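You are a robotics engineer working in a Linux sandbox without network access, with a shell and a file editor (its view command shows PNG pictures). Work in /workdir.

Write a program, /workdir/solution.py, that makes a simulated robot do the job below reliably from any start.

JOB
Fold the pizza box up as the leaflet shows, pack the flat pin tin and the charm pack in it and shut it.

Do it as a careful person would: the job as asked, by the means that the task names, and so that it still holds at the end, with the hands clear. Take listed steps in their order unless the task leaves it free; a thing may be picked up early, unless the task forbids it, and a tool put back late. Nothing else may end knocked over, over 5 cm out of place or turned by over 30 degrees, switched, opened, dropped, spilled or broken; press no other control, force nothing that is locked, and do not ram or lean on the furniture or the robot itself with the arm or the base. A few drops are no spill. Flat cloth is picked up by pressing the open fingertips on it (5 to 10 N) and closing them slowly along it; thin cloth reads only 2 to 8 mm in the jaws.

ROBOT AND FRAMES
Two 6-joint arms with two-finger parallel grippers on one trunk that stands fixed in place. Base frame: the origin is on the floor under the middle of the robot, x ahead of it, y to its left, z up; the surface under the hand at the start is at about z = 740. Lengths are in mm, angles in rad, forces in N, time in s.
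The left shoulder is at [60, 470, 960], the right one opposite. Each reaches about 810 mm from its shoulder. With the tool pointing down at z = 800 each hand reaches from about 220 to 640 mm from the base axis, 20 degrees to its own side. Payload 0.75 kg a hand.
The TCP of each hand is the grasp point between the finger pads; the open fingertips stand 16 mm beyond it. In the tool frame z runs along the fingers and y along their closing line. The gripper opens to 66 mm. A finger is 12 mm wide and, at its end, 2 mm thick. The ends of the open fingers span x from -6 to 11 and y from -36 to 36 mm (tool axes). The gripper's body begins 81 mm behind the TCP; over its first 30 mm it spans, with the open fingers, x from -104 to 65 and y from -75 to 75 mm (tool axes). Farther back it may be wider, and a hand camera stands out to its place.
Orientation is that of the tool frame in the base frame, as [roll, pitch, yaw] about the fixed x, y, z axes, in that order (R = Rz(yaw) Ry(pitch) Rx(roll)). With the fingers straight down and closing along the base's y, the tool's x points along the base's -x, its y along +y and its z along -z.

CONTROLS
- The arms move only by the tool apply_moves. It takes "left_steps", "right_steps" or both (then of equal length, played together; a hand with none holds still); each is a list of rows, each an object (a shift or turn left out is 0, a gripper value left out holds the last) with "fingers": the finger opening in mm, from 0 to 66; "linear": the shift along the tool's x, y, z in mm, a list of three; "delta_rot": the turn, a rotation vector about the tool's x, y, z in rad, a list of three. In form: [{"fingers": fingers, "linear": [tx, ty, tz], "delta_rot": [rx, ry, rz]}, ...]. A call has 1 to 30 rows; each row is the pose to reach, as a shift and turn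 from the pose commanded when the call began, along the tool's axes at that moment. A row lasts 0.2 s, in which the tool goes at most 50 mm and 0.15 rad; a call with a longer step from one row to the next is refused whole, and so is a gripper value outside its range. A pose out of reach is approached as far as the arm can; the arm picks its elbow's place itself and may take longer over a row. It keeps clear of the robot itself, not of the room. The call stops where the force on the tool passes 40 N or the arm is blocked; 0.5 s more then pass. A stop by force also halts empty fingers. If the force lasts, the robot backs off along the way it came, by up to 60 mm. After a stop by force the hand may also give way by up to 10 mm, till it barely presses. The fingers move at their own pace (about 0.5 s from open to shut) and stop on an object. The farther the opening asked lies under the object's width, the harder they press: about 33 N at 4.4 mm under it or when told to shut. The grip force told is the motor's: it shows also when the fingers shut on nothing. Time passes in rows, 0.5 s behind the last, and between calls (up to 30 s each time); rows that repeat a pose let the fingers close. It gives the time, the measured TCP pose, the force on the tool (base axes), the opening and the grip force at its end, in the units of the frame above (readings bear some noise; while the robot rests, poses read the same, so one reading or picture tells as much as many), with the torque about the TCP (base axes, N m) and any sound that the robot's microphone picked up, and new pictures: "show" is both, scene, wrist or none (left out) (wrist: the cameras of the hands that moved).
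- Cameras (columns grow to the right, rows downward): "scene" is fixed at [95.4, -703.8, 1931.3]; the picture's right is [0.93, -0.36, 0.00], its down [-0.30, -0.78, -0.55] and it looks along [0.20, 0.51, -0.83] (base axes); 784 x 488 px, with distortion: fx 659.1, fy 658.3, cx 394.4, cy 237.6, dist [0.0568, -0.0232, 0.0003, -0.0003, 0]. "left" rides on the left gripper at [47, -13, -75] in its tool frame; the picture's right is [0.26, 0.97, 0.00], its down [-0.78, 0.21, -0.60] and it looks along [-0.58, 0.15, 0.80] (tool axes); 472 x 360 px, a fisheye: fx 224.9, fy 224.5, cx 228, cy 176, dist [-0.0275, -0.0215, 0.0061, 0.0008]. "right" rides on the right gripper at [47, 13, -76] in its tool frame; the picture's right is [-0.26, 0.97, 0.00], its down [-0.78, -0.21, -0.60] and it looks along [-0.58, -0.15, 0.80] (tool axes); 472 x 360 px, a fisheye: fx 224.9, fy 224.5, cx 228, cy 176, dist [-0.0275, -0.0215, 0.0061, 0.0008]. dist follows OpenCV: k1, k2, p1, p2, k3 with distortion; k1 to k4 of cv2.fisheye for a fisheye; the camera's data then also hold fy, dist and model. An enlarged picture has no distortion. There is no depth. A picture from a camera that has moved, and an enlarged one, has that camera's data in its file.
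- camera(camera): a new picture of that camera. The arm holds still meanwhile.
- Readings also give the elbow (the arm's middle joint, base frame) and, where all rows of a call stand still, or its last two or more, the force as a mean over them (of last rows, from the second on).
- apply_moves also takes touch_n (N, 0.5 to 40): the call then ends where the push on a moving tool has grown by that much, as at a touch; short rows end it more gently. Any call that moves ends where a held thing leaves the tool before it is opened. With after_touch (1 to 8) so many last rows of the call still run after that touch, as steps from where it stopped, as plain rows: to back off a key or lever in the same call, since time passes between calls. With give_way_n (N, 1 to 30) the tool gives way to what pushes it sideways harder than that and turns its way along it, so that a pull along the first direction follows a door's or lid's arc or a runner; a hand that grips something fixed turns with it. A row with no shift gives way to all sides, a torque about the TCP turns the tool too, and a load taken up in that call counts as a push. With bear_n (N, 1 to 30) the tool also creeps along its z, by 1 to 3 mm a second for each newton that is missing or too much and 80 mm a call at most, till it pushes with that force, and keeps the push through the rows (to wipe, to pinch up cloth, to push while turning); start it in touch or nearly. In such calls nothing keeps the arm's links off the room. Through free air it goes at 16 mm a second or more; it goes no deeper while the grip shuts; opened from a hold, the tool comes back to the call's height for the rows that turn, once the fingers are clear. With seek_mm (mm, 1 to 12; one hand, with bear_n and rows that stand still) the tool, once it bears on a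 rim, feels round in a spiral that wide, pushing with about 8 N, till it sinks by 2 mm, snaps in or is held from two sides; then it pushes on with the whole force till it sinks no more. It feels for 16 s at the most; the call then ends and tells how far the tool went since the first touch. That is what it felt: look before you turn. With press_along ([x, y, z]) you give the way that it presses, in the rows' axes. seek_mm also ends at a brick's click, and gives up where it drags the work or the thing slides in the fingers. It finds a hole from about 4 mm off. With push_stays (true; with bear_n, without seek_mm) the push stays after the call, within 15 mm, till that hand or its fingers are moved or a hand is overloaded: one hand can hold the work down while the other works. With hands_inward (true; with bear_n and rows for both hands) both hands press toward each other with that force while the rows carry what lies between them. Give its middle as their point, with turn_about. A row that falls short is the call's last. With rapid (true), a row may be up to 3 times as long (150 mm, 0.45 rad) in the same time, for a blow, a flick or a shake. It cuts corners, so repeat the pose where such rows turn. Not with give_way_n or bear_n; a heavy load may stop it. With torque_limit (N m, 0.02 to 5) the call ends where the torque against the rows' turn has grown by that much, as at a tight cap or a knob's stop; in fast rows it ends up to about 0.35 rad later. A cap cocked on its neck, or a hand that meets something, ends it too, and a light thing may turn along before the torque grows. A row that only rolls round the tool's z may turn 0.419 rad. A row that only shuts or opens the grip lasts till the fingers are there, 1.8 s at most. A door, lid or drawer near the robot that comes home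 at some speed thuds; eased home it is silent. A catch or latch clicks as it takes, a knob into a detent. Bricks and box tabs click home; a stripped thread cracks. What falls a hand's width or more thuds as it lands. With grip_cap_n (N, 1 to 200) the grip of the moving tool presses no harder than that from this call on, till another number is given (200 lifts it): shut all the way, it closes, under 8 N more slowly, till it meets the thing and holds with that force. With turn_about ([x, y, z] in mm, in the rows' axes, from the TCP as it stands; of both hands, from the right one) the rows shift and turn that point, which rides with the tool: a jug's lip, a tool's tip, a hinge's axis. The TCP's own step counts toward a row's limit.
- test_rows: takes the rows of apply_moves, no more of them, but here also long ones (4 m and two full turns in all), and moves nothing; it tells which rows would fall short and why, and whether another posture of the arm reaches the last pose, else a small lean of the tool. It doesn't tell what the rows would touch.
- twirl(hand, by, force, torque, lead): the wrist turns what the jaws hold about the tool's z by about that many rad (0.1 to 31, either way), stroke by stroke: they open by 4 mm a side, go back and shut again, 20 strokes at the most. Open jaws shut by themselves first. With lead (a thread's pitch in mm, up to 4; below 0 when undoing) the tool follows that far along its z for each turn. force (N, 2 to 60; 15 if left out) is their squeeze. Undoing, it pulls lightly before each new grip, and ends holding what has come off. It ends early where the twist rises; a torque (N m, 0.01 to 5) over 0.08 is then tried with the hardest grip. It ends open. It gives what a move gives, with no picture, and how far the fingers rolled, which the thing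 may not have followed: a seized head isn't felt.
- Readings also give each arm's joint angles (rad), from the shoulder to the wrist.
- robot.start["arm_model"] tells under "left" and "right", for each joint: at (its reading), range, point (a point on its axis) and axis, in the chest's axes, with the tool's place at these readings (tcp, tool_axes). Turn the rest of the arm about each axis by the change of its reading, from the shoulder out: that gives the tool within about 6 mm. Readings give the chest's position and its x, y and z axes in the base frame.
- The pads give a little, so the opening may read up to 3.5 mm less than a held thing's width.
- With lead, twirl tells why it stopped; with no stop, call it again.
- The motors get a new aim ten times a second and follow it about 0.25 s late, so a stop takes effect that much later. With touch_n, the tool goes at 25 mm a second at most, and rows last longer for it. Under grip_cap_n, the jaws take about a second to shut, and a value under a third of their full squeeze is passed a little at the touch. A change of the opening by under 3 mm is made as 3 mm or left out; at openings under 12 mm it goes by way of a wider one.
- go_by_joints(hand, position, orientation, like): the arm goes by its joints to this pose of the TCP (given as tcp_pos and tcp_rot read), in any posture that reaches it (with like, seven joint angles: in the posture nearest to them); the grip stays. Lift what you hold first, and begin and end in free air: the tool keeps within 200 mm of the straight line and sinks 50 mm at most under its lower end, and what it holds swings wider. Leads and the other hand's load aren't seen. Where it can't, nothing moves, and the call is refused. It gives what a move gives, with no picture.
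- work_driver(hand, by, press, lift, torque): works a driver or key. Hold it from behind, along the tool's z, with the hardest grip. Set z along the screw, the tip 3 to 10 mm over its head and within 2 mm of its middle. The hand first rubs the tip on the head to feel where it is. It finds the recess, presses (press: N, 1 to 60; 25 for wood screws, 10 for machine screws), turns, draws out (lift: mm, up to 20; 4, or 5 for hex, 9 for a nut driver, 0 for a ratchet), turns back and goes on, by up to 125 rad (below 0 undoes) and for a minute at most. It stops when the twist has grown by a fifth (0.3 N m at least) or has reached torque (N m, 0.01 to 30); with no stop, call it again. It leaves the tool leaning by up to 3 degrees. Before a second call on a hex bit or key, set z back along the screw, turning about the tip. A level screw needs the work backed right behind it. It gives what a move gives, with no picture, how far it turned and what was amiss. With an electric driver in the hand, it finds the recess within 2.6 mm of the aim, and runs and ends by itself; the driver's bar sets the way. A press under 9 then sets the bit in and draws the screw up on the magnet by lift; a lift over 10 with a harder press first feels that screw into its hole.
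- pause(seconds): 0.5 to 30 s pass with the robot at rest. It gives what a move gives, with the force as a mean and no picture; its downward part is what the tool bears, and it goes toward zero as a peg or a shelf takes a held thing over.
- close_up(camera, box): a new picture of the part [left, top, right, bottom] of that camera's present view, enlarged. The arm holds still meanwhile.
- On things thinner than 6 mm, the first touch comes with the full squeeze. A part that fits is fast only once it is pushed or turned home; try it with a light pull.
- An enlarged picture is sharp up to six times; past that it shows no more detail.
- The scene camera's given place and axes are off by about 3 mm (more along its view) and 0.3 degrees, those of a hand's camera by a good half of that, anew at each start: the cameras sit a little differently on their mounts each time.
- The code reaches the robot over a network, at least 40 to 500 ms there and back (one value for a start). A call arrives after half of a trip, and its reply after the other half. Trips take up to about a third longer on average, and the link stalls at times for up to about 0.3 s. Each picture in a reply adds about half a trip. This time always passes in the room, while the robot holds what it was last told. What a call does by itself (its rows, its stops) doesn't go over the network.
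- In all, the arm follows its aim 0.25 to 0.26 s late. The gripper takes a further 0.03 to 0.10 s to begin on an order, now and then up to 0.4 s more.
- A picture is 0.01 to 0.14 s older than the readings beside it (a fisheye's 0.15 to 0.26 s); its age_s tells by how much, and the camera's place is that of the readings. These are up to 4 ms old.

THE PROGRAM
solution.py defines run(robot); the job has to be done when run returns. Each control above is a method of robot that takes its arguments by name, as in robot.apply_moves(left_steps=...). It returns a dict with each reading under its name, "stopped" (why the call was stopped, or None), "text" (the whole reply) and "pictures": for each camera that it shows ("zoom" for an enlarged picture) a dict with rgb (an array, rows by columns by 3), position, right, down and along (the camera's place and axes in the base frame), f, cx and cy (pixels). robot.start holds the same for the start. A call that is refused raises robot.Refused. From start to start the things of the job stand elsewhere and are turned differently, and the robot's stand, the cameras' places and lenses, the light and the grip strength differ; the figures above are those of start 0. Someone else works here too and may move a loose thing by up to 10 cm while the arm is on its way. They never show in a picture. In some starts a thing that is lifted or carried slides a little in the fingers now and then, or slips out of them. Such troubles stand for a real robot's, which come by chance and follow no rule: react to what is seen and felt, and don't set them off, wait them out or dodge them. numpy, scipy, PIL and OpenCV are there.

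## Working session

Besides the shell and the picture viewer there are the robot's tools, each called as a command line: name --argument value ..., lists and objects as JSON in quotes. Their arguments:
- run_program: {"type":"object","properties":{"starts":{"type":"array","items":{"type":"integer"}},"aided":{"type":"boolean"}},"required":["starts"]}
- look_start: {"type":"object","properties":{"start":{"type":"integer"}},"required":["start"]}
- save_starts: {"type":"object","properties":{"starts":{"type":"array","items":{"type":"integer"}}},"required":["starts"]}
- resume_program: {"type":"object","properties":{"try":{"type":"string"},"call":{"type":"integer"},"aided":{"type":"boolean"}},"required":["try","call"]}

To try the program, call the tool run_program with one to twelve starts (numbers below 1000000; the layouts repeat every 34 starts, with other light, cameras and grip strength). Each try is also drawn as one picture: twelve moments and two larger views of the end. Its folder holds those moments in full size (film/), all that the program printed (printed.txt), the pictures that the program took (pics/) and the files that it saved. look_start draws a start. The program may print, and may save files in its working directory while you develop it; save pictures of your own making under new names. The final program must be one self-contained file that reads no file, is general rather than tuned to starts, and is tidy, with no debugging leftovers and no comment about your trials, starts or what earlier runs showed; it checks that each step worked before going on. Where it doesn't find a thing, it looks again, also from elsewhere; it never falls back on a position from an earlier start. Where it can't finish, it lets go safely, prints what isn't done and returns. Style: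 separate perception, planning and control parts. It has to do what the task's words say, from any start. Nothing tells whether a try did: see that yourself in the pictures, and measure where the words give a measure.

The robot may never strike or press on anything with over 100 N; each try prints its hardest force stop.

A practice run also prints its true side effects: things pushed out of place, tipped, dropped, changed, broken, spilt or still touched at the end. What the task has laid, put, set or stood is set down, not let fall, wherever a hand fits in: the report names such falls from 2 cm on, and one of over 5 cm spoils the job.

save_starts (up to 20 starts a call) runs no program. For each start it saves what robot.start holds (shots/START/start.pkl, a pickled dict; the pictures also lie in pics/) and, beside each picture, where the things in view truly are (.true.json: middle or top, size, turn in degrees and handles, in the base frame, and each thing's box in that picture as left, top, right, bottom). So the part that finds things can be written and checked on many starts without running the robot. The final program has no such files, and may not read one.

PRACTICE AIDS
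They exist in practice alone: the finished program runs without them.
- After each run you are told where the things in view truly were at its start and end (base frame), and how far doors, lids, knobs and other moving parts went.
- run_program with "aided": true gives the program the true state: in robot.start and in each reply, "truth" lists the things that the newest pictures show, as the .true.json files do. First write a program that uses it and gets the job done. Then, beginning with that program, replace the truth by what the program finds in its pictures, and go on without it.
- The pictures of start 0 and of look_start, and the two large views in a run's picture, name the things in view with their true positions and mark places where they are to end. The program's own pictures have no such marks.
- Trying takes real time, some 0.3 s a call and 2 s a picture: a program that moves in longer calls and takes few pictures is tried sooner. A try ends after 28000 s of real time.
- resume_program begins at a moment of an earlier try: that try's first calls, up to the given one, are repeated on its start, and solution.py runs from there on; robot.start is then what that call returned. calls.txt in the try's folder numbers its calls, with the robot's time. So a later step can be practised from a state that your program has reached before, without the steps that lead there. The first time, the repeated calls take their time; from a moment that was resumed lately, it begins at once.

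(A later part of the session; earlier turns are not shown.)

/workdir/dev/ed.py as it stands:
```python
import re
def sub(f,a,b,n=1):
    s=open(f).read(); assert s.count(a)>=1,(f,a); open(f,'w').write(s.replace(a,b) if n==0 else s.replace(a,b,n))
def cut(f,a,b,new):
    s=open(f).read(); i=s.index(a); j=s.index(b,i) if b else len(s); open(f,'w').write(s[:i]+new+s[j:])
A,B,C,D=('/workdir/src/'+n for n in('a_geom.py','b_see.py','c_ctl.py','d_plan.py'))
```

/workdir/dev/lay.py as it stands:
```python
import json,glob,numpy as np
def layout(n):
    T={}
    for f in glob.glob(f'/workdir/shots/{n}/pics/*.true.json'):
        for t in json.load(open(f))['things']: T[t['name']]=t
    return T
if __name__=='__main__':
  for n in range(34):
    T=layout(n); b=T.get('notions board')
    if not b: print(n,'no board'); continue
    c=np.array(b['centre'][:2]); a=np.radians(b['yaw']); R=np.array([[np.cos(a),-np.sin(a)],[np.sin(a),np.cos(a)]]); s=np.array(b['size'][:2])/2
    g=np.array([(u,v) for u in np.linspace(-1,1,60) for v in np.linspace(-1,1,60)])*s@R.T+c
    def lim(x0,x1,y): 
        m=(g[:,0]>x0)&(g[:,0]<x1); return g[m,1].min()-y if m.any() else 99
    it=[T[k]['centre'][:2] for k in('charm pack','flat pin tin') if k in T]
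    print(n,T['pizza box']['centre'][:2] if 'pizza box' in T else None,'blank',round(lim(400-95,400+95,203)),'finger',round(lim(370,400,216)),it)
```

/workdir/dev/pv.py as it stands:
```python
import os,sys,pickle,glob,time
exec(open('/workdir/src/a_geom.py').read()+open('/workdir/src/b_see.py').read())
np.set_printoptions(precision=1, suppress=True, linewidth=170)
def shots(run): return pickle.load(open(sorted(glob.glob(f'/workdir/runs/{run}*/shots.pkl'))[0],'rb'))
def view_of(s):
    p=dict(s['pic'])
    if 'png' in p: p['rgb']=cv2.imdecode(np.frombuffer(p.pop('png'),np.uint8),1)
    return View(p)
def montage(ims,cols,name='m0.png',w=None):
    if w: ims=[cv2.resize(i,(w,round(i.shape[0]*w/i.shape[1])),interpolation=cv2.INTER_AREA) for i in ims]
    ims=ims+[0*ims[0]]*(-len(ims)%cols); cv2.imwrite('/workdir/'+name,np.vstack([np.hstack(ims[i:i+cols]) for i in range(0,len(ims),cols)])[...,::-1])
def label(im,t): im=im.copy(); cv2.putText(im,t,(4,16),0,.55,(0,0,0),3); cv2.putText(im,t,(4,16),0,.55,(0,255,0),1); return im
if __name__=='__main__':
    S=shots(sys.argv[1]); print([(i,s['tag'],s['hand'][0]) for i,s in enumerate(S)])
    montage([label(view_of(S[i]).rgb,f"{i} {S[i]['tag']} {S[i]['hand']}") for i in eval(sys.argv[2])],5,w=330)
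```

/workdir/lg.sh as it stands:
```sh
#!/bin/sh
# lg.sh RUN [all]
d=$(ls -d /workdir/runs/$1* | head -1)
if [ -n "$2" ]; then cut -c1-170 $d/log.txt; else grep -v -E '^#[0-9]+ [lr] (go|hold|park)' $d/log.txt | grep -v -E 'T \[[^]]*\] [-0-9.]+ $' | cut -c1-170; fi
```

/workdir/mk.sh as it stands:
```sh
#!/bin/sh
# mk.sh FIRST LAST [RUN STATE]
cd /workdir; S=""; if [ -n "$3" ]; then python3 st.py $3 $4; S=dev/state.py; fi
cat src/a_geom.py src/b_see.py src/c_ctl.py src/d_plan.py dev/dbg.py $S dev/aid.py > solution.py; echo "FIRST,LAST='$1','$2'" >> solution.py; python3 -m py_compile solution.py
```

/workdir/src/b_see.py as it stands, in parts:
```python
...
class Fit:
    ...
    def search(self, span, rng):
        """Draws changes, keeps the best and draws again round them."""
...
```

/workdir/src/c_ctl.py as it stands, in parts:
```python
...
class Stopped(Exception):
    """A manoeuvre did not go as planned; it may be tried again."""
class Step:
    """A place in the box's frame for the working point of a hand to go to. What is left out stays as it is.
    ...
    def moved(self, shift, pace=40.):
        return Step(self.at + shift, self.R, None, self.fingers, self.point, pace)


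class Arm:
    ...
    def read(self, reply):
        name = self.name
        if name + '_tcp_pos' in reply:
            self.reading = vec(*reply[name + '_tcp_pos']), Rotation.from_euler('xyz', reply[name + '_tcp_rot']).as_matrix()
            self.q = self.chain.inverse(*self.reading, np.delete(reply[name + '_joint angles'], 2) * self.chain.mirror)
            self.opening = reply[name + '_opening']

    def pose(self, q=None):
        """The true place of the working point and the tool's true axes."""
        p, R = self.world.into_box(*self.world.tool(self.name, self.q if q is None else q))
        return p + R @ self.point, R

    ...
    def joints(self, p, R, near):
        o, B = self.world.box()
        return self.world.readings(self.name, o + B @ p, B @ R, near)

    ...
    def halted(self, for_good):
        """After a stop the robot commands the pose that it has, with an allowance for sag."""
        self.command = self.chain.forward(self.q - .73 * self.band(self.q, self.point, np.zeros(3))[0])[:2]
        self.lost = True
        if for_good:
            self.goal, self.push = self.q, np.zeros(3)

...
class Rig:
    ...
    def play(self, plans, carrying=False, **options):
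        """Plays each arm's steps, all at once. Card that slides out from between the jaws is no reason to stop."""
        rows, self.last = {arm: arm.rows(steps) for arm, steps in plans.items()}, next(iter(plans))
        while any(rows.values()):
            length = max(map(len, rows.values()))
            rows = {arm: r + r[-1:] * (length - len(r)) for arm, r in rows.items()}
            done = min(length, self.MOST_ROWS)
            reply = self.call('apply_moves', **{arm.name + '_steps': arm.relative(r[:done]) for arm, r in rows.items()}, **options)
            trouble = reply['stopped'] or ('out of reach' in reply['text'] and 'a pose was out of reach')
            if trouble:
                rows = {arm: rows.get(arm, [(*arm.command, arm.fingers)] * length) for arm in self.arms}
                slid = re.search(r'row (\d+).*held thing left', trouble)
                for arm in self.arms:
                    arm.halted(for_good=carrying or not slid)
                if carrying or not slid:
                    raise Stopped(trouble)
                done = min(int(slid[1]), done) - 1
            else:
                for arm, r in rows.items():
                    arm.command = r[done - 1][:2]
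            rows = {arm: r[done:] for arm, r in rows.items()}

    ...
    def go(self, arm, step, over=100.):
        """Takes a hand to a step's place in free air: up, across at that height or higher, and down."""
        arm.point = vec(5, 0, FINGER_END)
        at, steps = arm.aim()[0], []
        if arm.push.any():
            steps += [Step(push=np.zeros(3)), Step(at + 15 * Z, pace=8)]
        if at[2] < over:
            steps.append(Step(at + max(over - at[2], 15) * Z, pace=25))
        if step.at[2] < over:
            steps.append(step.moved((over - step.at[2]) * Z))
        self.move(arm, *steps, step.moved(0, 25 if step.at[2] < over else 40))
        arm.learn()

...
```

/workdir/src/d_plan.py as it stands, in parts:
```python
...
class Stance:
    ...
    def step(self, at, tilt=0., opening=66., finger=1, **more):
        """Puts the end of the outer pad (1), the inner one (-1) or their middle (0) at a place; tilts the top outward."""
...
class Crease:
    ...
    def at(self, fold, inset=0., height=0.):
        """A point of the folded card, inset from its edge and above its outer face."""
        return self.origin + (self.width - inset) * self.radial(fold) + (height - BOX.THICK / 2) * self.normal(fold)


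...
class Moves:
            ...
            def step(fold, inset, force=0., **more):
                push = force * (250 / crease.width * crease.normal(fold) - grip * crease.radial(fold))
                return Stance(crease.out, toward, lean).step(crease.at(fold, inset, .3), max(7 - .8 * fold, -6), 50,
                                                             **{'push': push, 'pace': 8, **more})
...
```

```bash
cd /workdir && ./lg.sh 091
```

```text
===== fold_lid_rim
  #226 S0 drag r n279 q0.70 T [ 393. -105.] -1.2 E [-0.8  0.4  0.1] side-=91(-1) side+=91(-1) front ear-=90(+0) front ear+=90(+0) back ear-=85(-1) back ear+=86(+0) front 
#227 r drag [  0. -62.   3.] err [0.7 0.1 0.1] F [ 6.  4. 17.] o 65.7
#228 r drag [ 12.  -2. 113.] err [0.1 1.5 1.3] F [-1. -1. -7.] o 65.7
  #230 S1 drag r n295 q0.72 T [404. -50.] 0.3 E [ 0.   1.3 -0. ] wall top=94(-5) inner wall=85(+5)
  #234 S2 hold l n268 q0.77 T [404. -50.] 0.3 E [-0.3  2.  -0. ] wall top=94(-5) inner wall=85(+5)
  #238 S3 lift_edge r n163 q0.64 T [405. -50.] 0.2 E [1.7 4.1 0.7] wall top=94(-5) inner wall=85(+5)
#239 r lift_edge [   0. -373.    0.] err [0.8 0.  0.5] F [-5. -2. 13.] o 49.8
#240 r lift_edge [   0. -368.    0.] err [ 0.9 -3.1  0.5] F [ -5. -14.   8.] o 51.3
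#240 l lift_edge [-2. 13.  3.] err [-0.  -1.   0.4] F [ 5. -1. 25.] o 49.8
#242 r lift_edge [   0. -223.  210.] err [1.6 0.2 2.7] F [ -5. -11.   8.] o 50.5
#243 r lift_edge [   0. -374.  160.] err [ 0.7 -0.4  0.2] F [ 0.  1. -9.] o 49.8
#243 l lift_edge [-2. 13.  3.] err [-0.  -1.1  0.5] F [-9. 13. 25.] o 49.8
  #246 S4 lift r n449 q0.71 h0.57 T [405. -50.] 0.3 E [ 1.7  0.  -0.1] wall top=94(-5) inner wall=85(+5) lid=24(+0)
#248 r twist [-112. -272.   58.] err [-1.8  0.5 -1.8] F [-2. -4.  8.] o 1.9
#250 r twist [ -76. -263.   78.] err [-1.  -0.  -0.7] F [-7.  2.  4.] o 1.9
#251 r twist [-108. -338.  127.] err [-1.2  2.  -1.8] F [ -1.   2. -10.] o 23.9
  #254 S5 twist r n416 q0.72 h0.64 T [405. -50.] 0.2 E [ 3.4 -0.4 -0.4] wall top=94(-5) inner wall=85(+5) wing-=60(+1)
  !#255  | right hand out of reach, approached as far as the arm can: row 8 (row 8: joint 6 at its end (1 is at the shoulder); short by 5.0 mm and 0.07 rad)
PRINT Trying again to fold the wings up: a pose was out of reach
#256 r let_go [  63. -335.  120.] err [ 3.7 -0.7 -2.9] F [-6.  1.  3.] o 47.9
#259 l let_go [-4. 16.  3.] err [ 0.2 -0.1  0. ] F [-3.  4. 31.] o 56.2
  #263 S6 recover l n430 q0.73 T [398. -42.] 1.0 E [ 1.3  1.8 -0.2] inner wall=85(+5)
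  #265 S7 recover r n499 q0.74 T [398. -42.] 1.0 E [ 1.2  0.7 -0. ] inner wall=85(+5)
  #268 S8 hold l n301 q0.72 T [398. -42.] 1.0 E [0.6 0.2 0.1] inner wall=85(+5)
  !#270  | right hand out of reach, approached as far as the arm can: row 8 (row 8: joint 6 at its end (1 is at the shoulder); short by 3.0 mm and 0.035 rad)
PRINT Trying again to fold the wings up: a pose was out of reach
#271 r let_go [  54. -312.  125.] err [ 2.6 -2.1 -3.9] F [-10.   1.   3.] o 47.9
#274 l let_go [ 0. 14.  3.] err [ 0.3 -0.   0.3] F [-9. 14. 31.] o 56.2
  #278 S9 recover l n424 q0.73 T [393. -38.] 1.5 E [ 0.5  0.6 -0.2] inner wall=85(+5)
  #280 S10 recover r n508 q0.74 T [393. -38.] 1.5 E [ 0.8  0.2 -0. ] inner wall=85(+5)
  #283 S11 drag r n278 q0.72 T [393. -38.] 1.5 E [-0.2  0.4  0. ] inner wall=85(+5)
#284 r drag [  0. -62.   3.] err [-0.4  2.2  0.2] F [ 8.  8. 15.] o 65.7
#285 r drag [ 10. -70. 113.] err [ 1.  -2.5  1.6] F [-1.  0. -7.] o 65.7
  #287 S12 drag r n298 q0.73 T [405. -49.] 0.8 E [-0.1  1.4  0. ] inner wall=85(+5)
  #291 S13 hold l n298 q0.73 T [405. -49.] 0.8 E [-0.2  0.9  0. ] inner wall=85(+5)
  !#293  | right hand out of reach, approached as far as the arm can: row 8 (row 8: joint 6 at its end (1 is at the shoulder); short by 5.0 mm and 0.052 rad)
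PRINT Trying again to fold the wings up: a pose was out of reach
#294 r let_go [  54. -306.  125.] err [ 1.7 -1.9 -3.6] F [-11.   1.   2.] o 47.9
#297 l let_go [ 0. 15.  3.] err [ 1.7 -0.1  0.2] F [-4.  8. 30.] o 57.0
  #301 S14 recover l n428 q0.72 T [398. -43.] 1.8 E [ 1.4  0.9 -0.1] inner wall=85(+5)
  #303 S15 recover r n512 q0.75 T [398. -43.] 1.8 E [ 1.   0.6 -0. ] inner wall=85(+5)
  #306 S16 hold l n294 q0.75 T [398. -42.] 1.9 E [0.4 0.3 0.1] inner wall=85(+5)
  !#308  | right hand out of reach, approached as far as the arm can: row 9 (row 9: joint 6 at its end (1 is at the shoulder); short by 14.0 mm and 0.14 rad)
PRINT Trying again to fold the wings up: a pose was out of reach
#309 r let_go [  57. -311.  127.] err [ 2.2 -2.6 -5.3] F [-4.  0.  2.] o 47.9
#312 l let_go [-0. 15.  3.] err [-0.2 -0.6  0.1] F [ 1. -1. 32.] o 55.9
  #316 S17 recover l n422 q0.71 T [395. -38.] 2.2 E [ 1.5  1.2 -0.1] inner wall=85(+5)
  #318 S18 recover r n512 q0.76 T [395. -38.] 2.2 E [ 1.1  0.4 -0.1] inner wall=85(+5)
Traceback (most recent call last):
  File "solution.py", line 1664, in run
    log('=====',name); getattr(job,name)(); keep(job,name)
                       ~~~~~~~~~~~~~~~~~^^
  File "solution.py", line 1518, in fold_lid_rim
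    self.achieve('fold the wings up', lambda: self.fold(name) > 40, lambda: turn_up(name, *grasp))
    ~~~~~~~~~~~~^^^^^^^^^^^^^^^^^^^^^^^^^^^^^^^^^^^^^^^^^^^^^^^^^^^^^^^^^^^^^^^^^^^^^^^^^^^^^^^^^^
  File "solution.py", line 1361, in achieve
    raise Unfinished(what)
<run_path>.Unfinished: fold the wings up
```

```bash
cd /workdir && python3 - <<'EOF'
exec(open('dev/ed.py').read())
cut(C,"            trouble = reply['stopped'] or","            else:\n                for arm, r in rows.items():","""            if reply['stopped']:
                rows = {arm: rows.get(arm, [(*arm.command, arm.fingers)] * length) for arm in self.arms}
                slid = re.search(r'row (\\d+).*held thing left', reply['stopped'])
                for arm in self.arms:
                    arm.halted(for_good=carrying or not slid)
                if carrying or not slid:
                    raise Stopped(reply['stopped'])
                done = min(int(slid[1]), done) - 1
            elif 'out of reach' in reply['text']:
                for arm in rows:
                    arm.halted(for_good=True)
                raise Stopped('a pose was out of reach')
""")
sub(C,"""        if step.at[2] < over:
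            steps.append(step.moved((over - step.at[2]) * Z))
""","""        end = arm.joints(step.at - step.R @ step.point, step.R, arm.goal)
        if abs(end[5] - arm.goal[5]) > 1.5:
            # The shortest turn might take the wrist past the end of its range.
            steps.append(Step(np.maximum((at + step.at) / 2, (-np.inf, -np.inf, over)), arm.pose((arm.goal + end) / 2)[1]))
        if step.at[2] < over:
            steps.append(step.moved((over - step.at[2]) * Z))
""")
EOF
cat dev/dry.py; ./mk.sh fold_lid_rim finish 090 fold_front
```

```text
import sys,os,pickle,json,glob; os.chdir('/tmp'); exec(open('/workdir/solution.py').read()); exec(open('/workdir/dev/lay.py').read().split("if __name__")[0])
class Fake:
    Refused=KeyError; start=pickle.load(open('/workdir/shots/22/start.pkl','rb'))
WORST={}
def fplay(self,plans,**kw):
    tag=next((f.function for f in inspect.stack(0)[1:] if f.function not in ('move','play','go','approach')),'')
    for a,steps in plans.items():
        for s in steps:
            q0=a.goal; rows=a.rows([s]); a.command=rows[-1][:2]; WORST['rows']=WORST.get('rows',0)+len(rows)
            c=a.chain.inverse(*a.command,a.goal)
            if a.goal[2]<.6 or (c<Chain.LOW+.03).any() or (c>Chain.HIGH-.015).any(): _print('  LIMIT',tag,a.name,a.aim()[0],a.goal.round(2).tolist())
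            WORST[tag,a.name]=min(WORST.get((tag,a.name),9),a.goal[2])
        a.q=a.goal; a.opening=max(a.fingers,GRIP[0]); self.clicks+=1
Rig.play=fplay; GRIP=[2.2]
Rig.insist=Rig.sync=lambda *a: None
class Dry(Job):
    def look(self,arm,expected=(),**k): self.world.set_folds(dict(expected),1); return SimpleNamespace(share=lambda *a:1,confirms=lambda *a:1,as_expected=1)
    def feel(self,*a): pass
    def find(self,*thing,from_here=True): pass
    def pack(self,thing,x):
        GRIP[0]=thing.width; super().pack(thing,x); GRIP[0]=2.2; self.things[thing]=self.world.box()
    def recover(self): raise Unfinished('recover')
def things(n):
    T=layout(n); return {t:(vec(*T[t.name]['centre']),rot_z(rad(T[t.name]['yaw']))) for t in THINGS}
if __name__=='__main__':
    job=Dry(Fake()); job.world.set_box(vec(440,-40,0),(1,1)); job.things=things(4); job.park(job.left); job.park(job.right)
    for p in job.LOOKOUTS: job.look_out(job.left,*p)
    job.look_out(job.right,420,-420)
    for name in STAGES[1:-1]: getattr(job,name)()
    _print({k:round(float(v),2) for k,v in WORST.items() if v<.8 or k=='rows'})
    for n in range(34 if len(sys.argv)>1 else 0):
        try: job.things=things(n); job.pack_things()
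        except (KeyError,Unfinished) as e: _print(n,repr(e))
090_start2 call 222
```

resume_program --try "090_start2" --call 222 --aided true

```text
start 2: the program ran to its end; ended at 814 s after 148 calls; force stops 0; side effects: none; picture: runs/092_start2/film.png
truly, at the start (base frame, mm): pizza box middle [390.0, -90.0, 741.0], turned -180.0 degrees; flat pin tin middle [387.0, 286.0, 756.0], turned 161.0 degrees; pizza box inside top [390.0, -92.0, 743.0], turned -180.0 degrees; charm pack middle [363.0, 196.0, 756.0], turned 170.0 degrees; pizza box right side middle [274.0, -90.0, 741.0], turned to 0.0 degrees (shut 90.0, open 0.0); pizza box back wall middle [390.0, -212.0, 741.0], turned to -0.0 degrees (shut 90.0, open 0.0); pizza box right back ear middle [274.0, -211.0, 741.0], turned to 0.0 degrees (shut 90.0, open 0.0); notions board middle [375.0, 241.0, 744.0], turned 165.0 degrees; pizza box front wall middle [390.0, 31.0, 741.0], turned to -0.0 degrees (shut 90.0, open 0.0); pizza box inner wall middle [390.0, 86.0, 741.0], turned to 0.0 degrees (shut 90.0, open 0.0); pizza box right front ear middle [274.0, 32.0, 741.0], turned to -0.0 degrees (shut 90.0, open 0.0); pizza box left side middle [506.0, -90.0, 741.0], turned to 0.0 degrees (shut 90.0, open 0.0); pizza box wall top middle [390.0, 59.0, 741.0], turned to -0.0 degrees (shut 90.0, open 0.0); pizza box left back ear middle [506.0, -211.0, 741.0], turned to 0.0 degrees (shut 90.0, open 0.0); pizza box left front ear middle [506.0, 32.0, 741.0], turned to -0.0 degrees (shut 90.0, open 0.0); pizza box lid middle [390.0, -328.0, 741.0], turned to 0.0 degrees (shut 90.0, open 0.0)
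truly, at the end (base frame, mm): pizza box middle [407.0, -42.0, 741.0], turned 180.0 degrees; flat pin tin middle [370.0, -45.0, 751.0], turned 91.0 degrees; pizza box inside top [407.0, -44.0, 743.0], turned 180.0 degrees; charm pack middle [440.0, -39.0, 751.0], turned 91.0 degrees; notions board middle [375.0, 241.0, 744.0], turned 165.0 degrees; pizza box lid middle [407.0, -148.0, 868.0], turned to 53.9 degrees (shut 90.0, open 0.0); pizza box right lid wing middle [321.0, -128.0, 867.0], turned to 92.0 degrees (shut 90.0, open 0.0); pizza box lid flap middle [407.0, -114.0, 973.0], turned to 21.0 degrees (shut 90.0, open 0.0); pizza box wall top middle [408.0, 51.0, 790.0], turned to 94.0 degrees (shut 90.0, open 0.0); pizza box left lid wing middle [493.0, -129.0, 867.0], turned to 92.7 degrees (shut 90.0, open 0.0); pizza box back wall middle [407.0, -155.0, 760.0], turned to 50.2 degrees (shut 90.0, open 0.0); pizza box front wall middle [408.0, 55.0, 766.0], turned to 89.4 degrees (shut 90.0, open 0.0); pizza box right back ear middle [343.0, -136.0, 766.0], turned to 87.3 degrees (shut 90.0, open 0.0); pizza box left back ear middle [471.0, -137.0, 766.0], turned to 87.4 degrees (shut 90.0, open 0.0); pizza box right side middle [316.0, -42.0, 766.0], turned to 90.2 degrees (shut 90.0, open 0.0); pizza box left side middle [499.0, -43.0, 766.0], turned to 90.4 degrees (shut 90.0, open 0.0)
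truly, parts that move: pizza box right side turns from 90 (shut) to 0 (open) degrees: 0 at the start, 0 to 91.1 on the way, 90.2 at the end; pizza box back wall turns from 90 (shut) to 0 (open) degrees: -0 at the start, -0 to 90.5 on the way, 50.2 at the end; pizza box right back ear turns from 90 (shut) to 0 (open) degrees: 0 at the start, 0 to 90.1 on the way, 87.3 at the end; pizza box front wall turns from 90 (shut) to 0 (open) degrees: -0 at the start, -0 to 90.5 on the way, 89.4 at the end; pizza box inner wall turns from 90 (shut) to 0 (open) degrees: 0 at the start, 0 to 85.2 on the way, 85.2 at the end; pizza box right front ear turns from 90 (shut) to 0 (open) degrees: -0 at the start, -0 to -0 on the way, -0 at the end; pizza box left side turns from 90 (shut) to 0 (open) degrees: 0 at the start, 0 to 90.7 on the way, 90.4 at the end; pizza box wall top turns from 90 (shut) to 0 (open) degrees: -0 at the start, -0 to 94.3 on the way, 94 at the end
```

```bash
cd /workdir && ./lg.sh 092 | sed 's/wall top=9[0-9]([-+0-9]*)//; s/inner wall=8[0-9]([-+0-9]*)//' | tail -n +18
```

```text
  #254 S5 twist r n416 q0.72 h0.47 T [405. -51.] 0.2 E [ 2.5  0.1 -0. ]  wing-=60(+1)
  #257 S6 twist r n471 q0.69 h0.85 T [405. -51.] 0.2 E [ 2.4  0.  -0. ] 
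#260 r twist [ 112. -274.   55.] err [ 1.3 -1.2  1.3] F [ 4. -4.  5.] o 1.9
#262 r twist [  76. -265.   75.] err [-0.2 -1.8  0.4] F [ 8. -3. -5.] o 1.9
#263 r twist [ 108. -342.  120.] err [-1.4  0.9 -0.7] F [ 0.  1. -7.] o 23.9
  #266 S7 twist r n419 q0.76 h0.95 T [406. -51.] 0.4 E [ 3.7  0.1 -0.5]  lid=20(-1) wing+=60(+2)
#268 r twist [   0. -330.   69.] err [-0.4  0.2 -0.9] F [ 2. -2.  5.] o 1.9
#269 r twist [   0. -322.   13.] err [-0.6  0.6  1. ] F [-8. -5.  4.] o 1.9
#270 r twist [ -12. -381.   90.] err [-1.8  1.  -1.5] F [ 1.  1. -8.] o 23.9
  #273 S8 twist r n446 q0.80 h0.80 T [405. -51.] 0.3 E [ 2.8  0.4 -0.3]  lid=5(-0) flap=53(+0)
  #276 S9 sweep r n303 q0.71 T [405. -51.] 0.3 E [ 1.4  0.3 -0.2] 
#277 r sweep [  54. -250.    8.] err [-2.5 -3.2 -2.4] F [ 3. -4. 14.] o 65.7
#278 r sweep [ 105. -250.   94.] err [-1.  -1.9 -0.9] F [-1.  1. -7.] o 66.1
  #281 S10 sweep r n437 q0.81 h0.85 T [401. -52.] -3.2 E [ 3.   0.4 -0. ]  wing+=93(+1)
  #284 S11 sweep r n431 q0.75 T [401. -52.] -3.2 E [ 2.2  0.4 -0.2]  
#285 r sweep [ -54. -250.    8.] err [ 3.  -1.7  1.6] F [-6. -3. 13.] o 65.7
#286 r insist [ -54. -250.    8.] err [ 3.5 -1.5 -0. ] F [-2. -1. 10.] o 66.1
#287 r sweep [-104. -250.   94.] err [-0.4 -0.4 -0.4] F [ 1. -0. -9.] o 66.1
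  #290 S12 sweep r n467 q0.78 h0.62 T [405. -51.] -0.3 E [-0.5  1.2 -0.2]  wing-=92(-1)
== state fold_lid_rim at call 290 clock 606.5
===== fold_back
  #293 S13 hold l n282 q0.86 T [405. -51.] -0.3 E [ 0.   2.  -0.1] 
  #297 S14 raise_lid r n355 q0.67 T [404. -46.] -0.5 E [ 0.1 -1.5  0.2] 
#298 r raise_lid [  -0. -322.    3.] err [-1.1  3.1 -0.4] F [ 7. -2. -8.] o 0.0
#300 r raise_lid [   0. -211.  127.] err [-1.   0.1 -1.2] F [ 7. -2. -8.] o 0.0
#302 r raise_lid [  -0. -104.   79.] err [-1.1  0.5 -0.3] F [-2. -4. -8.] o 0.0
#303 r raise_lid [   0. -319.   81.] err [-0.8  0.8 -1.5] F [-3.  1. -8.] o 0.0
#304 l release [ 0. 41. 93.] err [1.4 0.1 2.2] F [-1. -0. -6.] o 43.7
  #306 S15 raise_lid l n338 q0.78 h0.88 T [404. -45.] -0.4 E [ 0.5 -2.1  0.2]  back wall=21(-1) lid=14(+2)
== state fold_back at call 306 clock 653.8
===== pack_things
  #309 S16 things [0.96, 0.93] [('flat pin tin', [390.0, 288.0, 762.0], [3.5, 1.5], -1), ('charm pack', [365.0, 194.0, 762.0], [2.0, -1.5], -2)]
#310 l pack [-17. 334.   2.] err [ 3.8 -3.5  8.4] F [-11.   8.  19.] o 65.7
#311 l pack [-17. 334.  12.] err [-0.9  1.  -0.5] F [ 5. -4. -1.] o 47.5
#312 l pack [-38.   0.   6.] err [ 0.5 -1.5  0.8] F [-0.  1.  3.] o 47.5
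#313 l pack [ -0.  45. 125.] err [-0.5  0.  -0.2] F [ 12. -14.  -3.] o 66.1
  #315 S17 pack l n433 q0.75 T [401. -44.] 0.2 E [0.2 1.1 0. ] 
  #317 S18 things [0.98, 0.47] [('flat pin tin', [366.0, -42.0, 762.0], [1.5, 6.5], 1)]
  #320 S19 things [0.71, 0.93] [('flat pin tin', [368.0, -42.0, 762.0], [3.0, 6.5], 1), ('charm pack', [368.0, 194.0, 762.0], [5.0, -1.5], -2)]
#321 l pack [-35. 237.   2.] err [ 3.5 -2.3  8.4] F [-8.  7. 20.] o 66.1
#322 l pack [-35. 237.  12.] err [-0.   1.6  0.7] F [ 6. -4. -0.] o 55.5
#323 l pack [33.  0.  6.] err [ 0.3 -1.4  1.9] F [-14.  15.   6.] o 55.5
#324 l pack [ -0.  45. 125.] err [ 2.4 -2.4  1.4] F [ 10. -13.  -2.] o 65.4
  #326 S20 pack l n439 q0.74 T [403. -44.] -0.4 E [1.8 0.2 0.1] 
  #328 S21 things [0.98, 0.93] [('flat pin tin', [370.0, -44.0, 762.0], [2.5, 4.0], 1), ('charm pack', [437.0, -40.0, 762.0], [0.0, 2.5], 1)]
== state pack_things at call 328 clock 705.7
===== shut
  #331 S22 lower_lid l n332 q0.78 T [403. -44.] -0.4 E [ 1.4  1.1 -0.3] 
#332 l lower_lid [ -0. 100.  38.] err [ 1.3  0.1 -0.4] F [-7.  7.  5.] o 0.0
  #335 S23 lower_lid r n0 q0.00 T [403. -44.] -0.4 E [ 1.5  1.  -0.3] 
#336 r lower_lid [  -0. -171.   34.] err [ 1.4 -0.  -0.2] F [-5. -2.  4.] o 0.0
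#337 r lower_lid [  -0. -100.   42.] err [3.6 3.  9.8] F [-11. -13.  15.] o 40.3
#337 l lower_lid [ -0. 100.  38.] err [ 2.9 -2.   0. ] F [-8.  9.  5.] o 0.0
#338 r lower_lid [ -0. -98.  42.] err [ 5.   3.5 10.2] F [ -8. -11.   6.] o 66.1
#339 l lower_lid [  0. 160. 163.] err [-0.7 -0.6  1.8] F [-1.  0. -6.] o 0.0
#339 r lower_lid [ -0. -98.  42.] err [5.8 3.  9.4] F [-6. -7. 13.] o 65.4
  #341 S24 lower_lid l n215 q0.53 h0.53 ALT T [405. -43.] 0.0 E [ 1.2 -1.2  0.1] back ear-=90(-5) back ear+=90(-4) back wall=90(+5) lid=61(+19)
  #344 S25 lower_lid l n218 q0.64 h0.57 ALT T [405. -43.] -0.2 E [-0.9 -0.2  0.2] back wall=90(-5) lid=61(+19)
#345 l tuck_flap [ -0. 104.  80.] err [4.2 1.9 1.4] F [-8. 12.  4.] o 49.8
#346 l tuck_flap [ -0. 100.  77.] err [ 2.4  2.8 -1.1] F [2. 2. 6.] o 49.8
#346 r tuck_flap [ -0. -98.  42.] err [5.3 2.5 9.5] F [ -9. -10.  13.] o 65.4
#347 l tuck_flap [-0. 97. 74.] err [ 2.   2.2 -1.1] F [1. 1. 6.] o 49.8
#347 r tuck_flap [ -0. -98.  42.] err [5.4 2.9 9.5] F [ -9. -13.  14.] o 65.4
#348 l tuck_flap [-0. 92. 71.] err [ 1.9  1.6 -1.2] F [1. 2. 4.] o 49.8
#348 r tuck_flap [ -0. -98.  42.] err [5.4 3.  9.5] F [-10. -11.  12.] o 65.7
#349 l tuck_flap [ 0. 88. 69.] err [ 1.4  1.4 -1.5] F [1. 1. 4.] o 49.8
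#349 r tuck_flap [ -0. -98.  42.] err [5.3 3.1 9.6] F [ -8. -13.  12.] o 65.7
#350 l tuck_flap [ 0. 83. 69.] err [ 0.9  1.6 -1.4] F [1. 4. 4.] o 49.4
#350 r tuck_flap [ -0. -98.  42.] err [5.4 3.3 9.6] F [ -8. -13.  14.] o 65.7
#351 l tuck_flap [-0. 83. 66.] err [ 5.   4.6 -1.4] F [-7. 20.  5.] o 48.6
#352 l tuck_flap [-0. 84. 60.] err [ 9.5 11.4 -6.5] F [-8. 25.  2.] o 47.9
#352 r tuck_flap [ -0. -98.  42.] err [ 9.  -2.6 12.5] F [-13. -25.  19.] o 64.2
#353 l tuck_flap [-0. 84. 52.] err [10.4 10.6  0.1] F [-5. 25. 10.] o 47.1
#353 r tuck_flap [ -0. -98.  42.] err [10.5 -3.8 14.4] F [-15. -27.  20.] o 64.2
#354 l tuck_flap [-0. 99. 58.] err [ 1.5  7.8 -9.7] F [ 10.  -6. -12.] o 49.0
#354 r tuck_flap [ -0. -98.  42.] err [ 8.2  1.9 13. ] F [ -6. -11.  16.] o 65.7
#355 l tuck_flap [-0. 70. 52.] err [ 0.2 -1.   2.7] F [-10.  13.   9.] o 0.0
#356 l insist [-0. 70. 52.] err [ 0.2 -1.   2.6] F [-1.  2.  9.] o 0.0
#357 l insist [-0. 70. 52.] err [ 0.2 -1.   2.6] F [-6. 10. 10.] o 0.0
#358 l insist [-0. 70. 52.] err [ 0.2 -0.9  2.6] F [ 2. -1. 12.] o 0.0
#359 l insist [-0. 70. 52.] err [ 0.2 -1.   2.6] F [-5.  8. 10.] o 0.0
#360 r tuck_flap [  -0. -158.  162.] err [1.6 0.6 1.6] F [ 1.  0. -8.] o 65.7
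#361 l tuck_flap [ -0. 130. 142.] err [-0.7  1.6 -0.2] F [ 10. -11.  -3.] o 0.0
  #363 S26 tuck_flap l n160 q0.72 h0.56 T [407. -42.] -0.3 E [ 0.7 -0.1  0.2] back ear-=87(-2) back ear+=87(-1)  back wall=50(+42) lid=54(+34) flap=21(+6
== state shut at call 363 clock 790.7
===== finish
#364 l let_go [ -4. 130. 142.] err [-1.2  1.9 -0.2] F [  8. -10.  -4.] o 8.0
#366 r let_go [  -4. -158.  162.] err [1.6 0.4 1.9] F [ 1.  1. -8.] o 65.7
  #370 S27 finish l n279 q0.83 T [407. -42.] -0.3 E [0.3 0.5 0.1]  back wall=50(+42) lid=54(+34) flap=21(+66)
{'side-': 91, 'side+': 90, 'front ear-': 90, 'front ear+': 90, 'back ear-': 85, 'back ear+': 87, 'front wall': 89, 'wall top': 90, 'inner wall': 90, 'back wall': 92, 'lid
== state finish at call 370 clock 813.2
```

```bash
cd /workdir && cat dev/ov.py; python3 dev/ov.py "[('092_start2',(24,25,26,27))]" true
```

```text
"""ov.py "[(run,(i,..)),..]" [true] : overlays of follow_box"""
exec(open('/workdir/dev/pv.py').read().split("if __name__")[0])
def draw(v,fit,t):
    im=cv2.resize(np.asarray(v.data['rgb']),None,fx=2,fy=2,interpolation=cv2.INTER_CUBIC)
    for p,n,w,h in zip(*fit.debug,fit.hits):
        for c in (p,p+n*w): cv2.circle(im,tuple(np.int32((c*2+.5)*16)),20,(0,200,0) if h else (255,0,255),-1,cv2.LINE_AA,4)
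    return label(im,t)[:560]
def world_of(s):
    w=World(); w.x,w.P,w.fast=s['x'].copy(),s['P'].copy(),s['fast']; v=view_of(s); w.hide_fingers(s['hand'],v,s['opening']); return w,v
if __name__=='__main__':
    ims=[]
    for r,I in eval(sys.argv[1]):
        S=shots(r)
        for i in I:
            s=S[i]; w,v=world_of(s)
            if len(sys.argv)>2: w.set_box(s['pose']+S[6]['x'][40:43]-S[5]['pose'],(1.5,.5)); w.set_folds(s['angles'],1); fit=w.see_box(s['hand'],s['q'],v)
            else: fit=w.follow_box(s['hand'],s['q'],v,**s.get('kw',{}))
            ims.append(draw(v,fit,f"{r} {i} {s['tag']} q{fit.share():.2f}"))
    montage(ims,2,w=760)
```

View /workdir/m0.png

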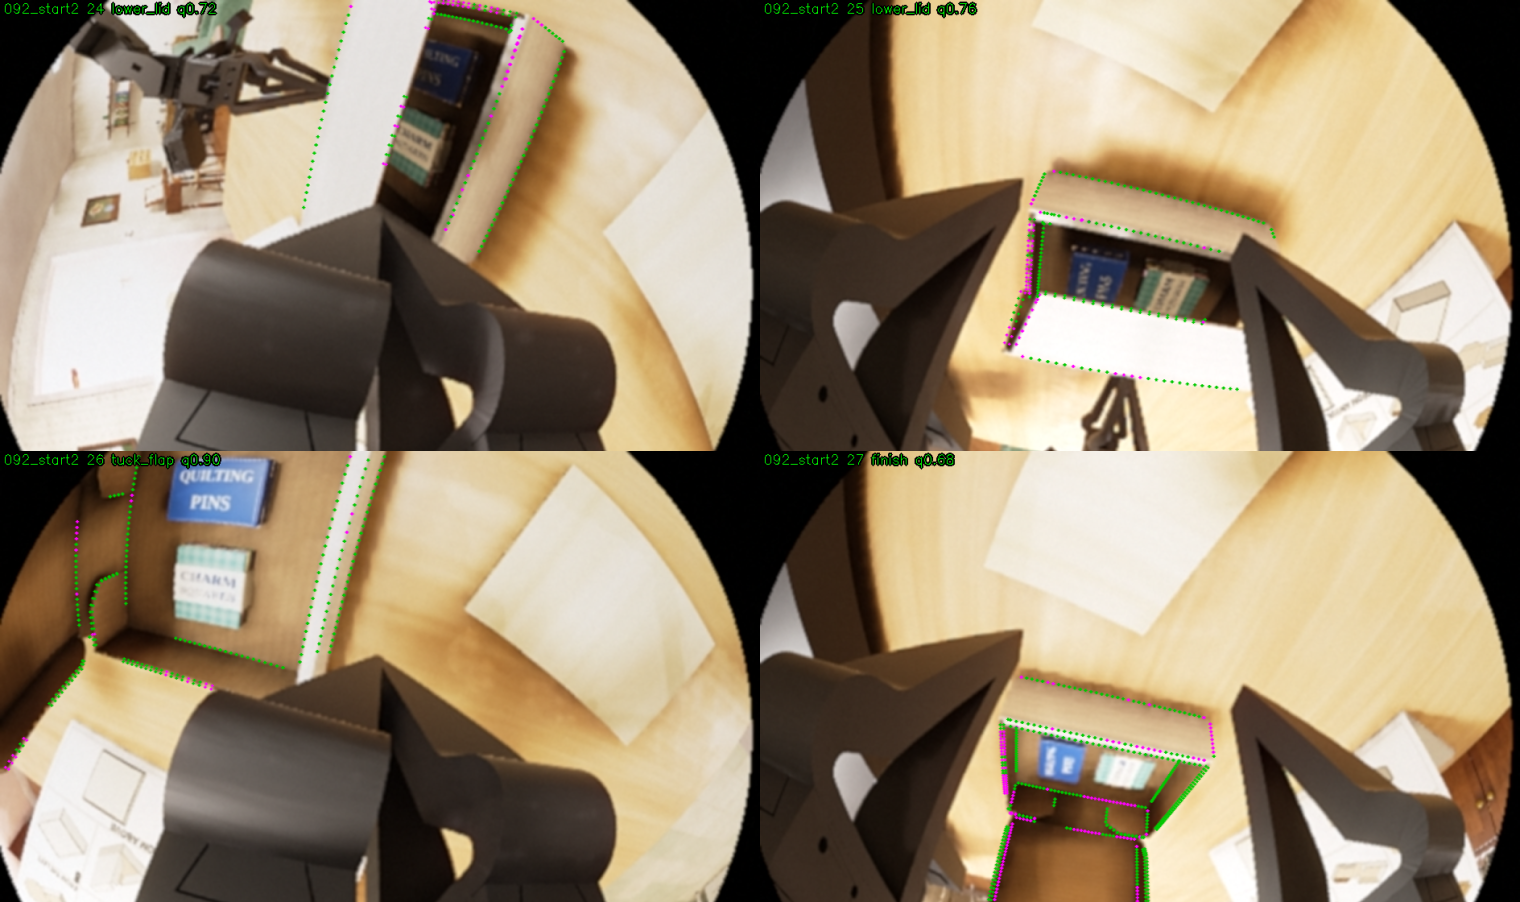

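```bash
cd /workdir && sed -n '/def lower_lid/,/rise = \[\]/p' src/d_plan.py; grep -n "lower_lid\|tuck_flap" runs/080_start22/log.txt | cut -c1-120 | head -30
```

```text
    def lower_lid(self):
        """Against a finger before the front wall, stands the back wall up and brings the wings down into the box."""
        left, right, stop = self.left, self.right, self.BEFORE.step((0, 100, 38), 58, 0, pace=4)
        self.approach(left, stop.moved(vec(0, 50, 70)))
        self.move(left, stop.moved(12 * Y, 15), stop)
        self.approach(right, self.under_lid(self.fold('back wall'), self.fold('lid'), 150, 110))
        wall, lid = self.fold('back wall'), self.fold('lid')
        self.move(right, self.under_lid(wall, lid, 55, 40, pace=15), self.under_lid(wall, lid, 35, 10), self.under_lid(wall, lid, 32, pace=4))
        rise = []
146:#301 l lower_lid [ -0. 100.  38.] err [ 1.5 -1.4  0.6] F [-6.  7.  6.] o 0.0
149:#305 r lower_lid [  -0. -169.   38.] err [1.8 0.1 0.1] F [-7. -1.  5.] o 0.0
150:#306 r lower_lid [  -0. -100.   42.] err [1.6 2.9 2.6] F [-9. -8.  6.] o 42.6
151:#306 l lower_lid [  0. 102.  38.] err [ 1.1 -4.3  2.5] F [-5.  6.  6.] o 0.0
152:#307 r lower_lid [ -0. -98.  42.] err [2.1 1.9 1.5] F [-5. -8. -5.] o 66.0
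153:#308 l lower_lid [ -0. 160. 163.] err [ 2.4 -1.7  2.2] F [-3. -0. -7.] o 0.0
154:#308 r lower_lid [ -0. -98.  42.] err [0.8 0.4 1.2] F [-8. -6.  4.] o 66.0
156:#311 l tuck_flap [ -0.  97. 101.] err [ 1.  -1.8  2.8] F [-8.  9.  2.] o 50.1
157:#312 l tuck_flap [-0. 95. 97.] err [-0.  -0.2 -0.5] F [ 3. -1.  5.] o 50.1
158:#312 r tuck_flap [ -0. -98.  42.] err [0.1 1.3 0.2] F [-8. -7.  3.] o 66.0
159:#313 l tuck_flap [-0. 91. 94.] err [ 0.2 -0.8 -0.1] F [ 2. -1.  6.] o 50.2
160:#313 r tuck_flap [ -0. -98.  42.] err [0.2 1.4 0.2] F [-7. -6.  3.] o 66.0
161:#314 l tuck_flap [-0. 88. 92.] err [-0.  -0.4 -0.2] F [ 3. -0.  5.] o 50.2
162:#314 r tuck_flap [ -0. -98.  42.] err [0.  1.3 0.2] F [-8. -9.  4.] o 66.0
163:#315 l tuck_flap [-0. 84. 90.] err [-0.  -0.7  0.3] F [ 2. -0.  5.] o 50.2
164:#315 r tuck_flap [ -0. -98.  42.] err [0.  1.2 0.2] F [ -9. -11.   2.] o 66.0
165:#316 l tuck_flap [-0. 80. 89.] err [-0.3 -0.2  0.6] F [1. 1. 3.] o 50.5
166:#316 r tuck_flap [ -0. -98.  42.] err [0.1 1.5 0.1] F [-12. -12.   4.] o 66.0
167:#317 l tuck_flap [-0. 83. 66.] err [-0.4 -1.1  1.5] F [2. 0. 6.] o 50.5
168:#318 l tuck_flap [-0. 84. 60.] err [-0.2 -3.6  1.8] F [-8. 12.  4.] o 50.5
169:#318 r tuck_flap [ -0. -98.  42.] err [ 0.4  1.5 -0.1] F [-11. -13.   4.] o 66.0
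170:#319 l tuck_flap [-0. 84. 52.] err [-1.  -3.3  1.5] F [-1.  4.  5.] o 50.5
171:#319 r tuck_flap [ -0. -98.  42.] err [ 0.2  1.3 -0.3] F [-10. -14.   3.] o 66.0
172:#320 l tuck_flap [-0. 99. 58.] err [-0.  -1.8  0.8] F [ 8. -9. -8.] o 50.1
173:#320 r tuck_flap [ -0. -98.  42.] err [ 0.  -0.3 -0.4] F [-10. -10.   3.] o 65.8
174:#321 l tuck_flap [ 0. 70. 52.] err [-1.9  0.  -1.3] F [ 2. -4.  4.] o 0.0
175:#322 r tuck_flap [  -0. -158.  162.] err [ 1.3 -0.   2.5] F [-2. -0. -8.] o 66.0
176:#323 l tuck_flap [  0. 130. 142.] err [-0.2 -1.3  1.2] F [ 10. -12.  -3.] o 0.0
```

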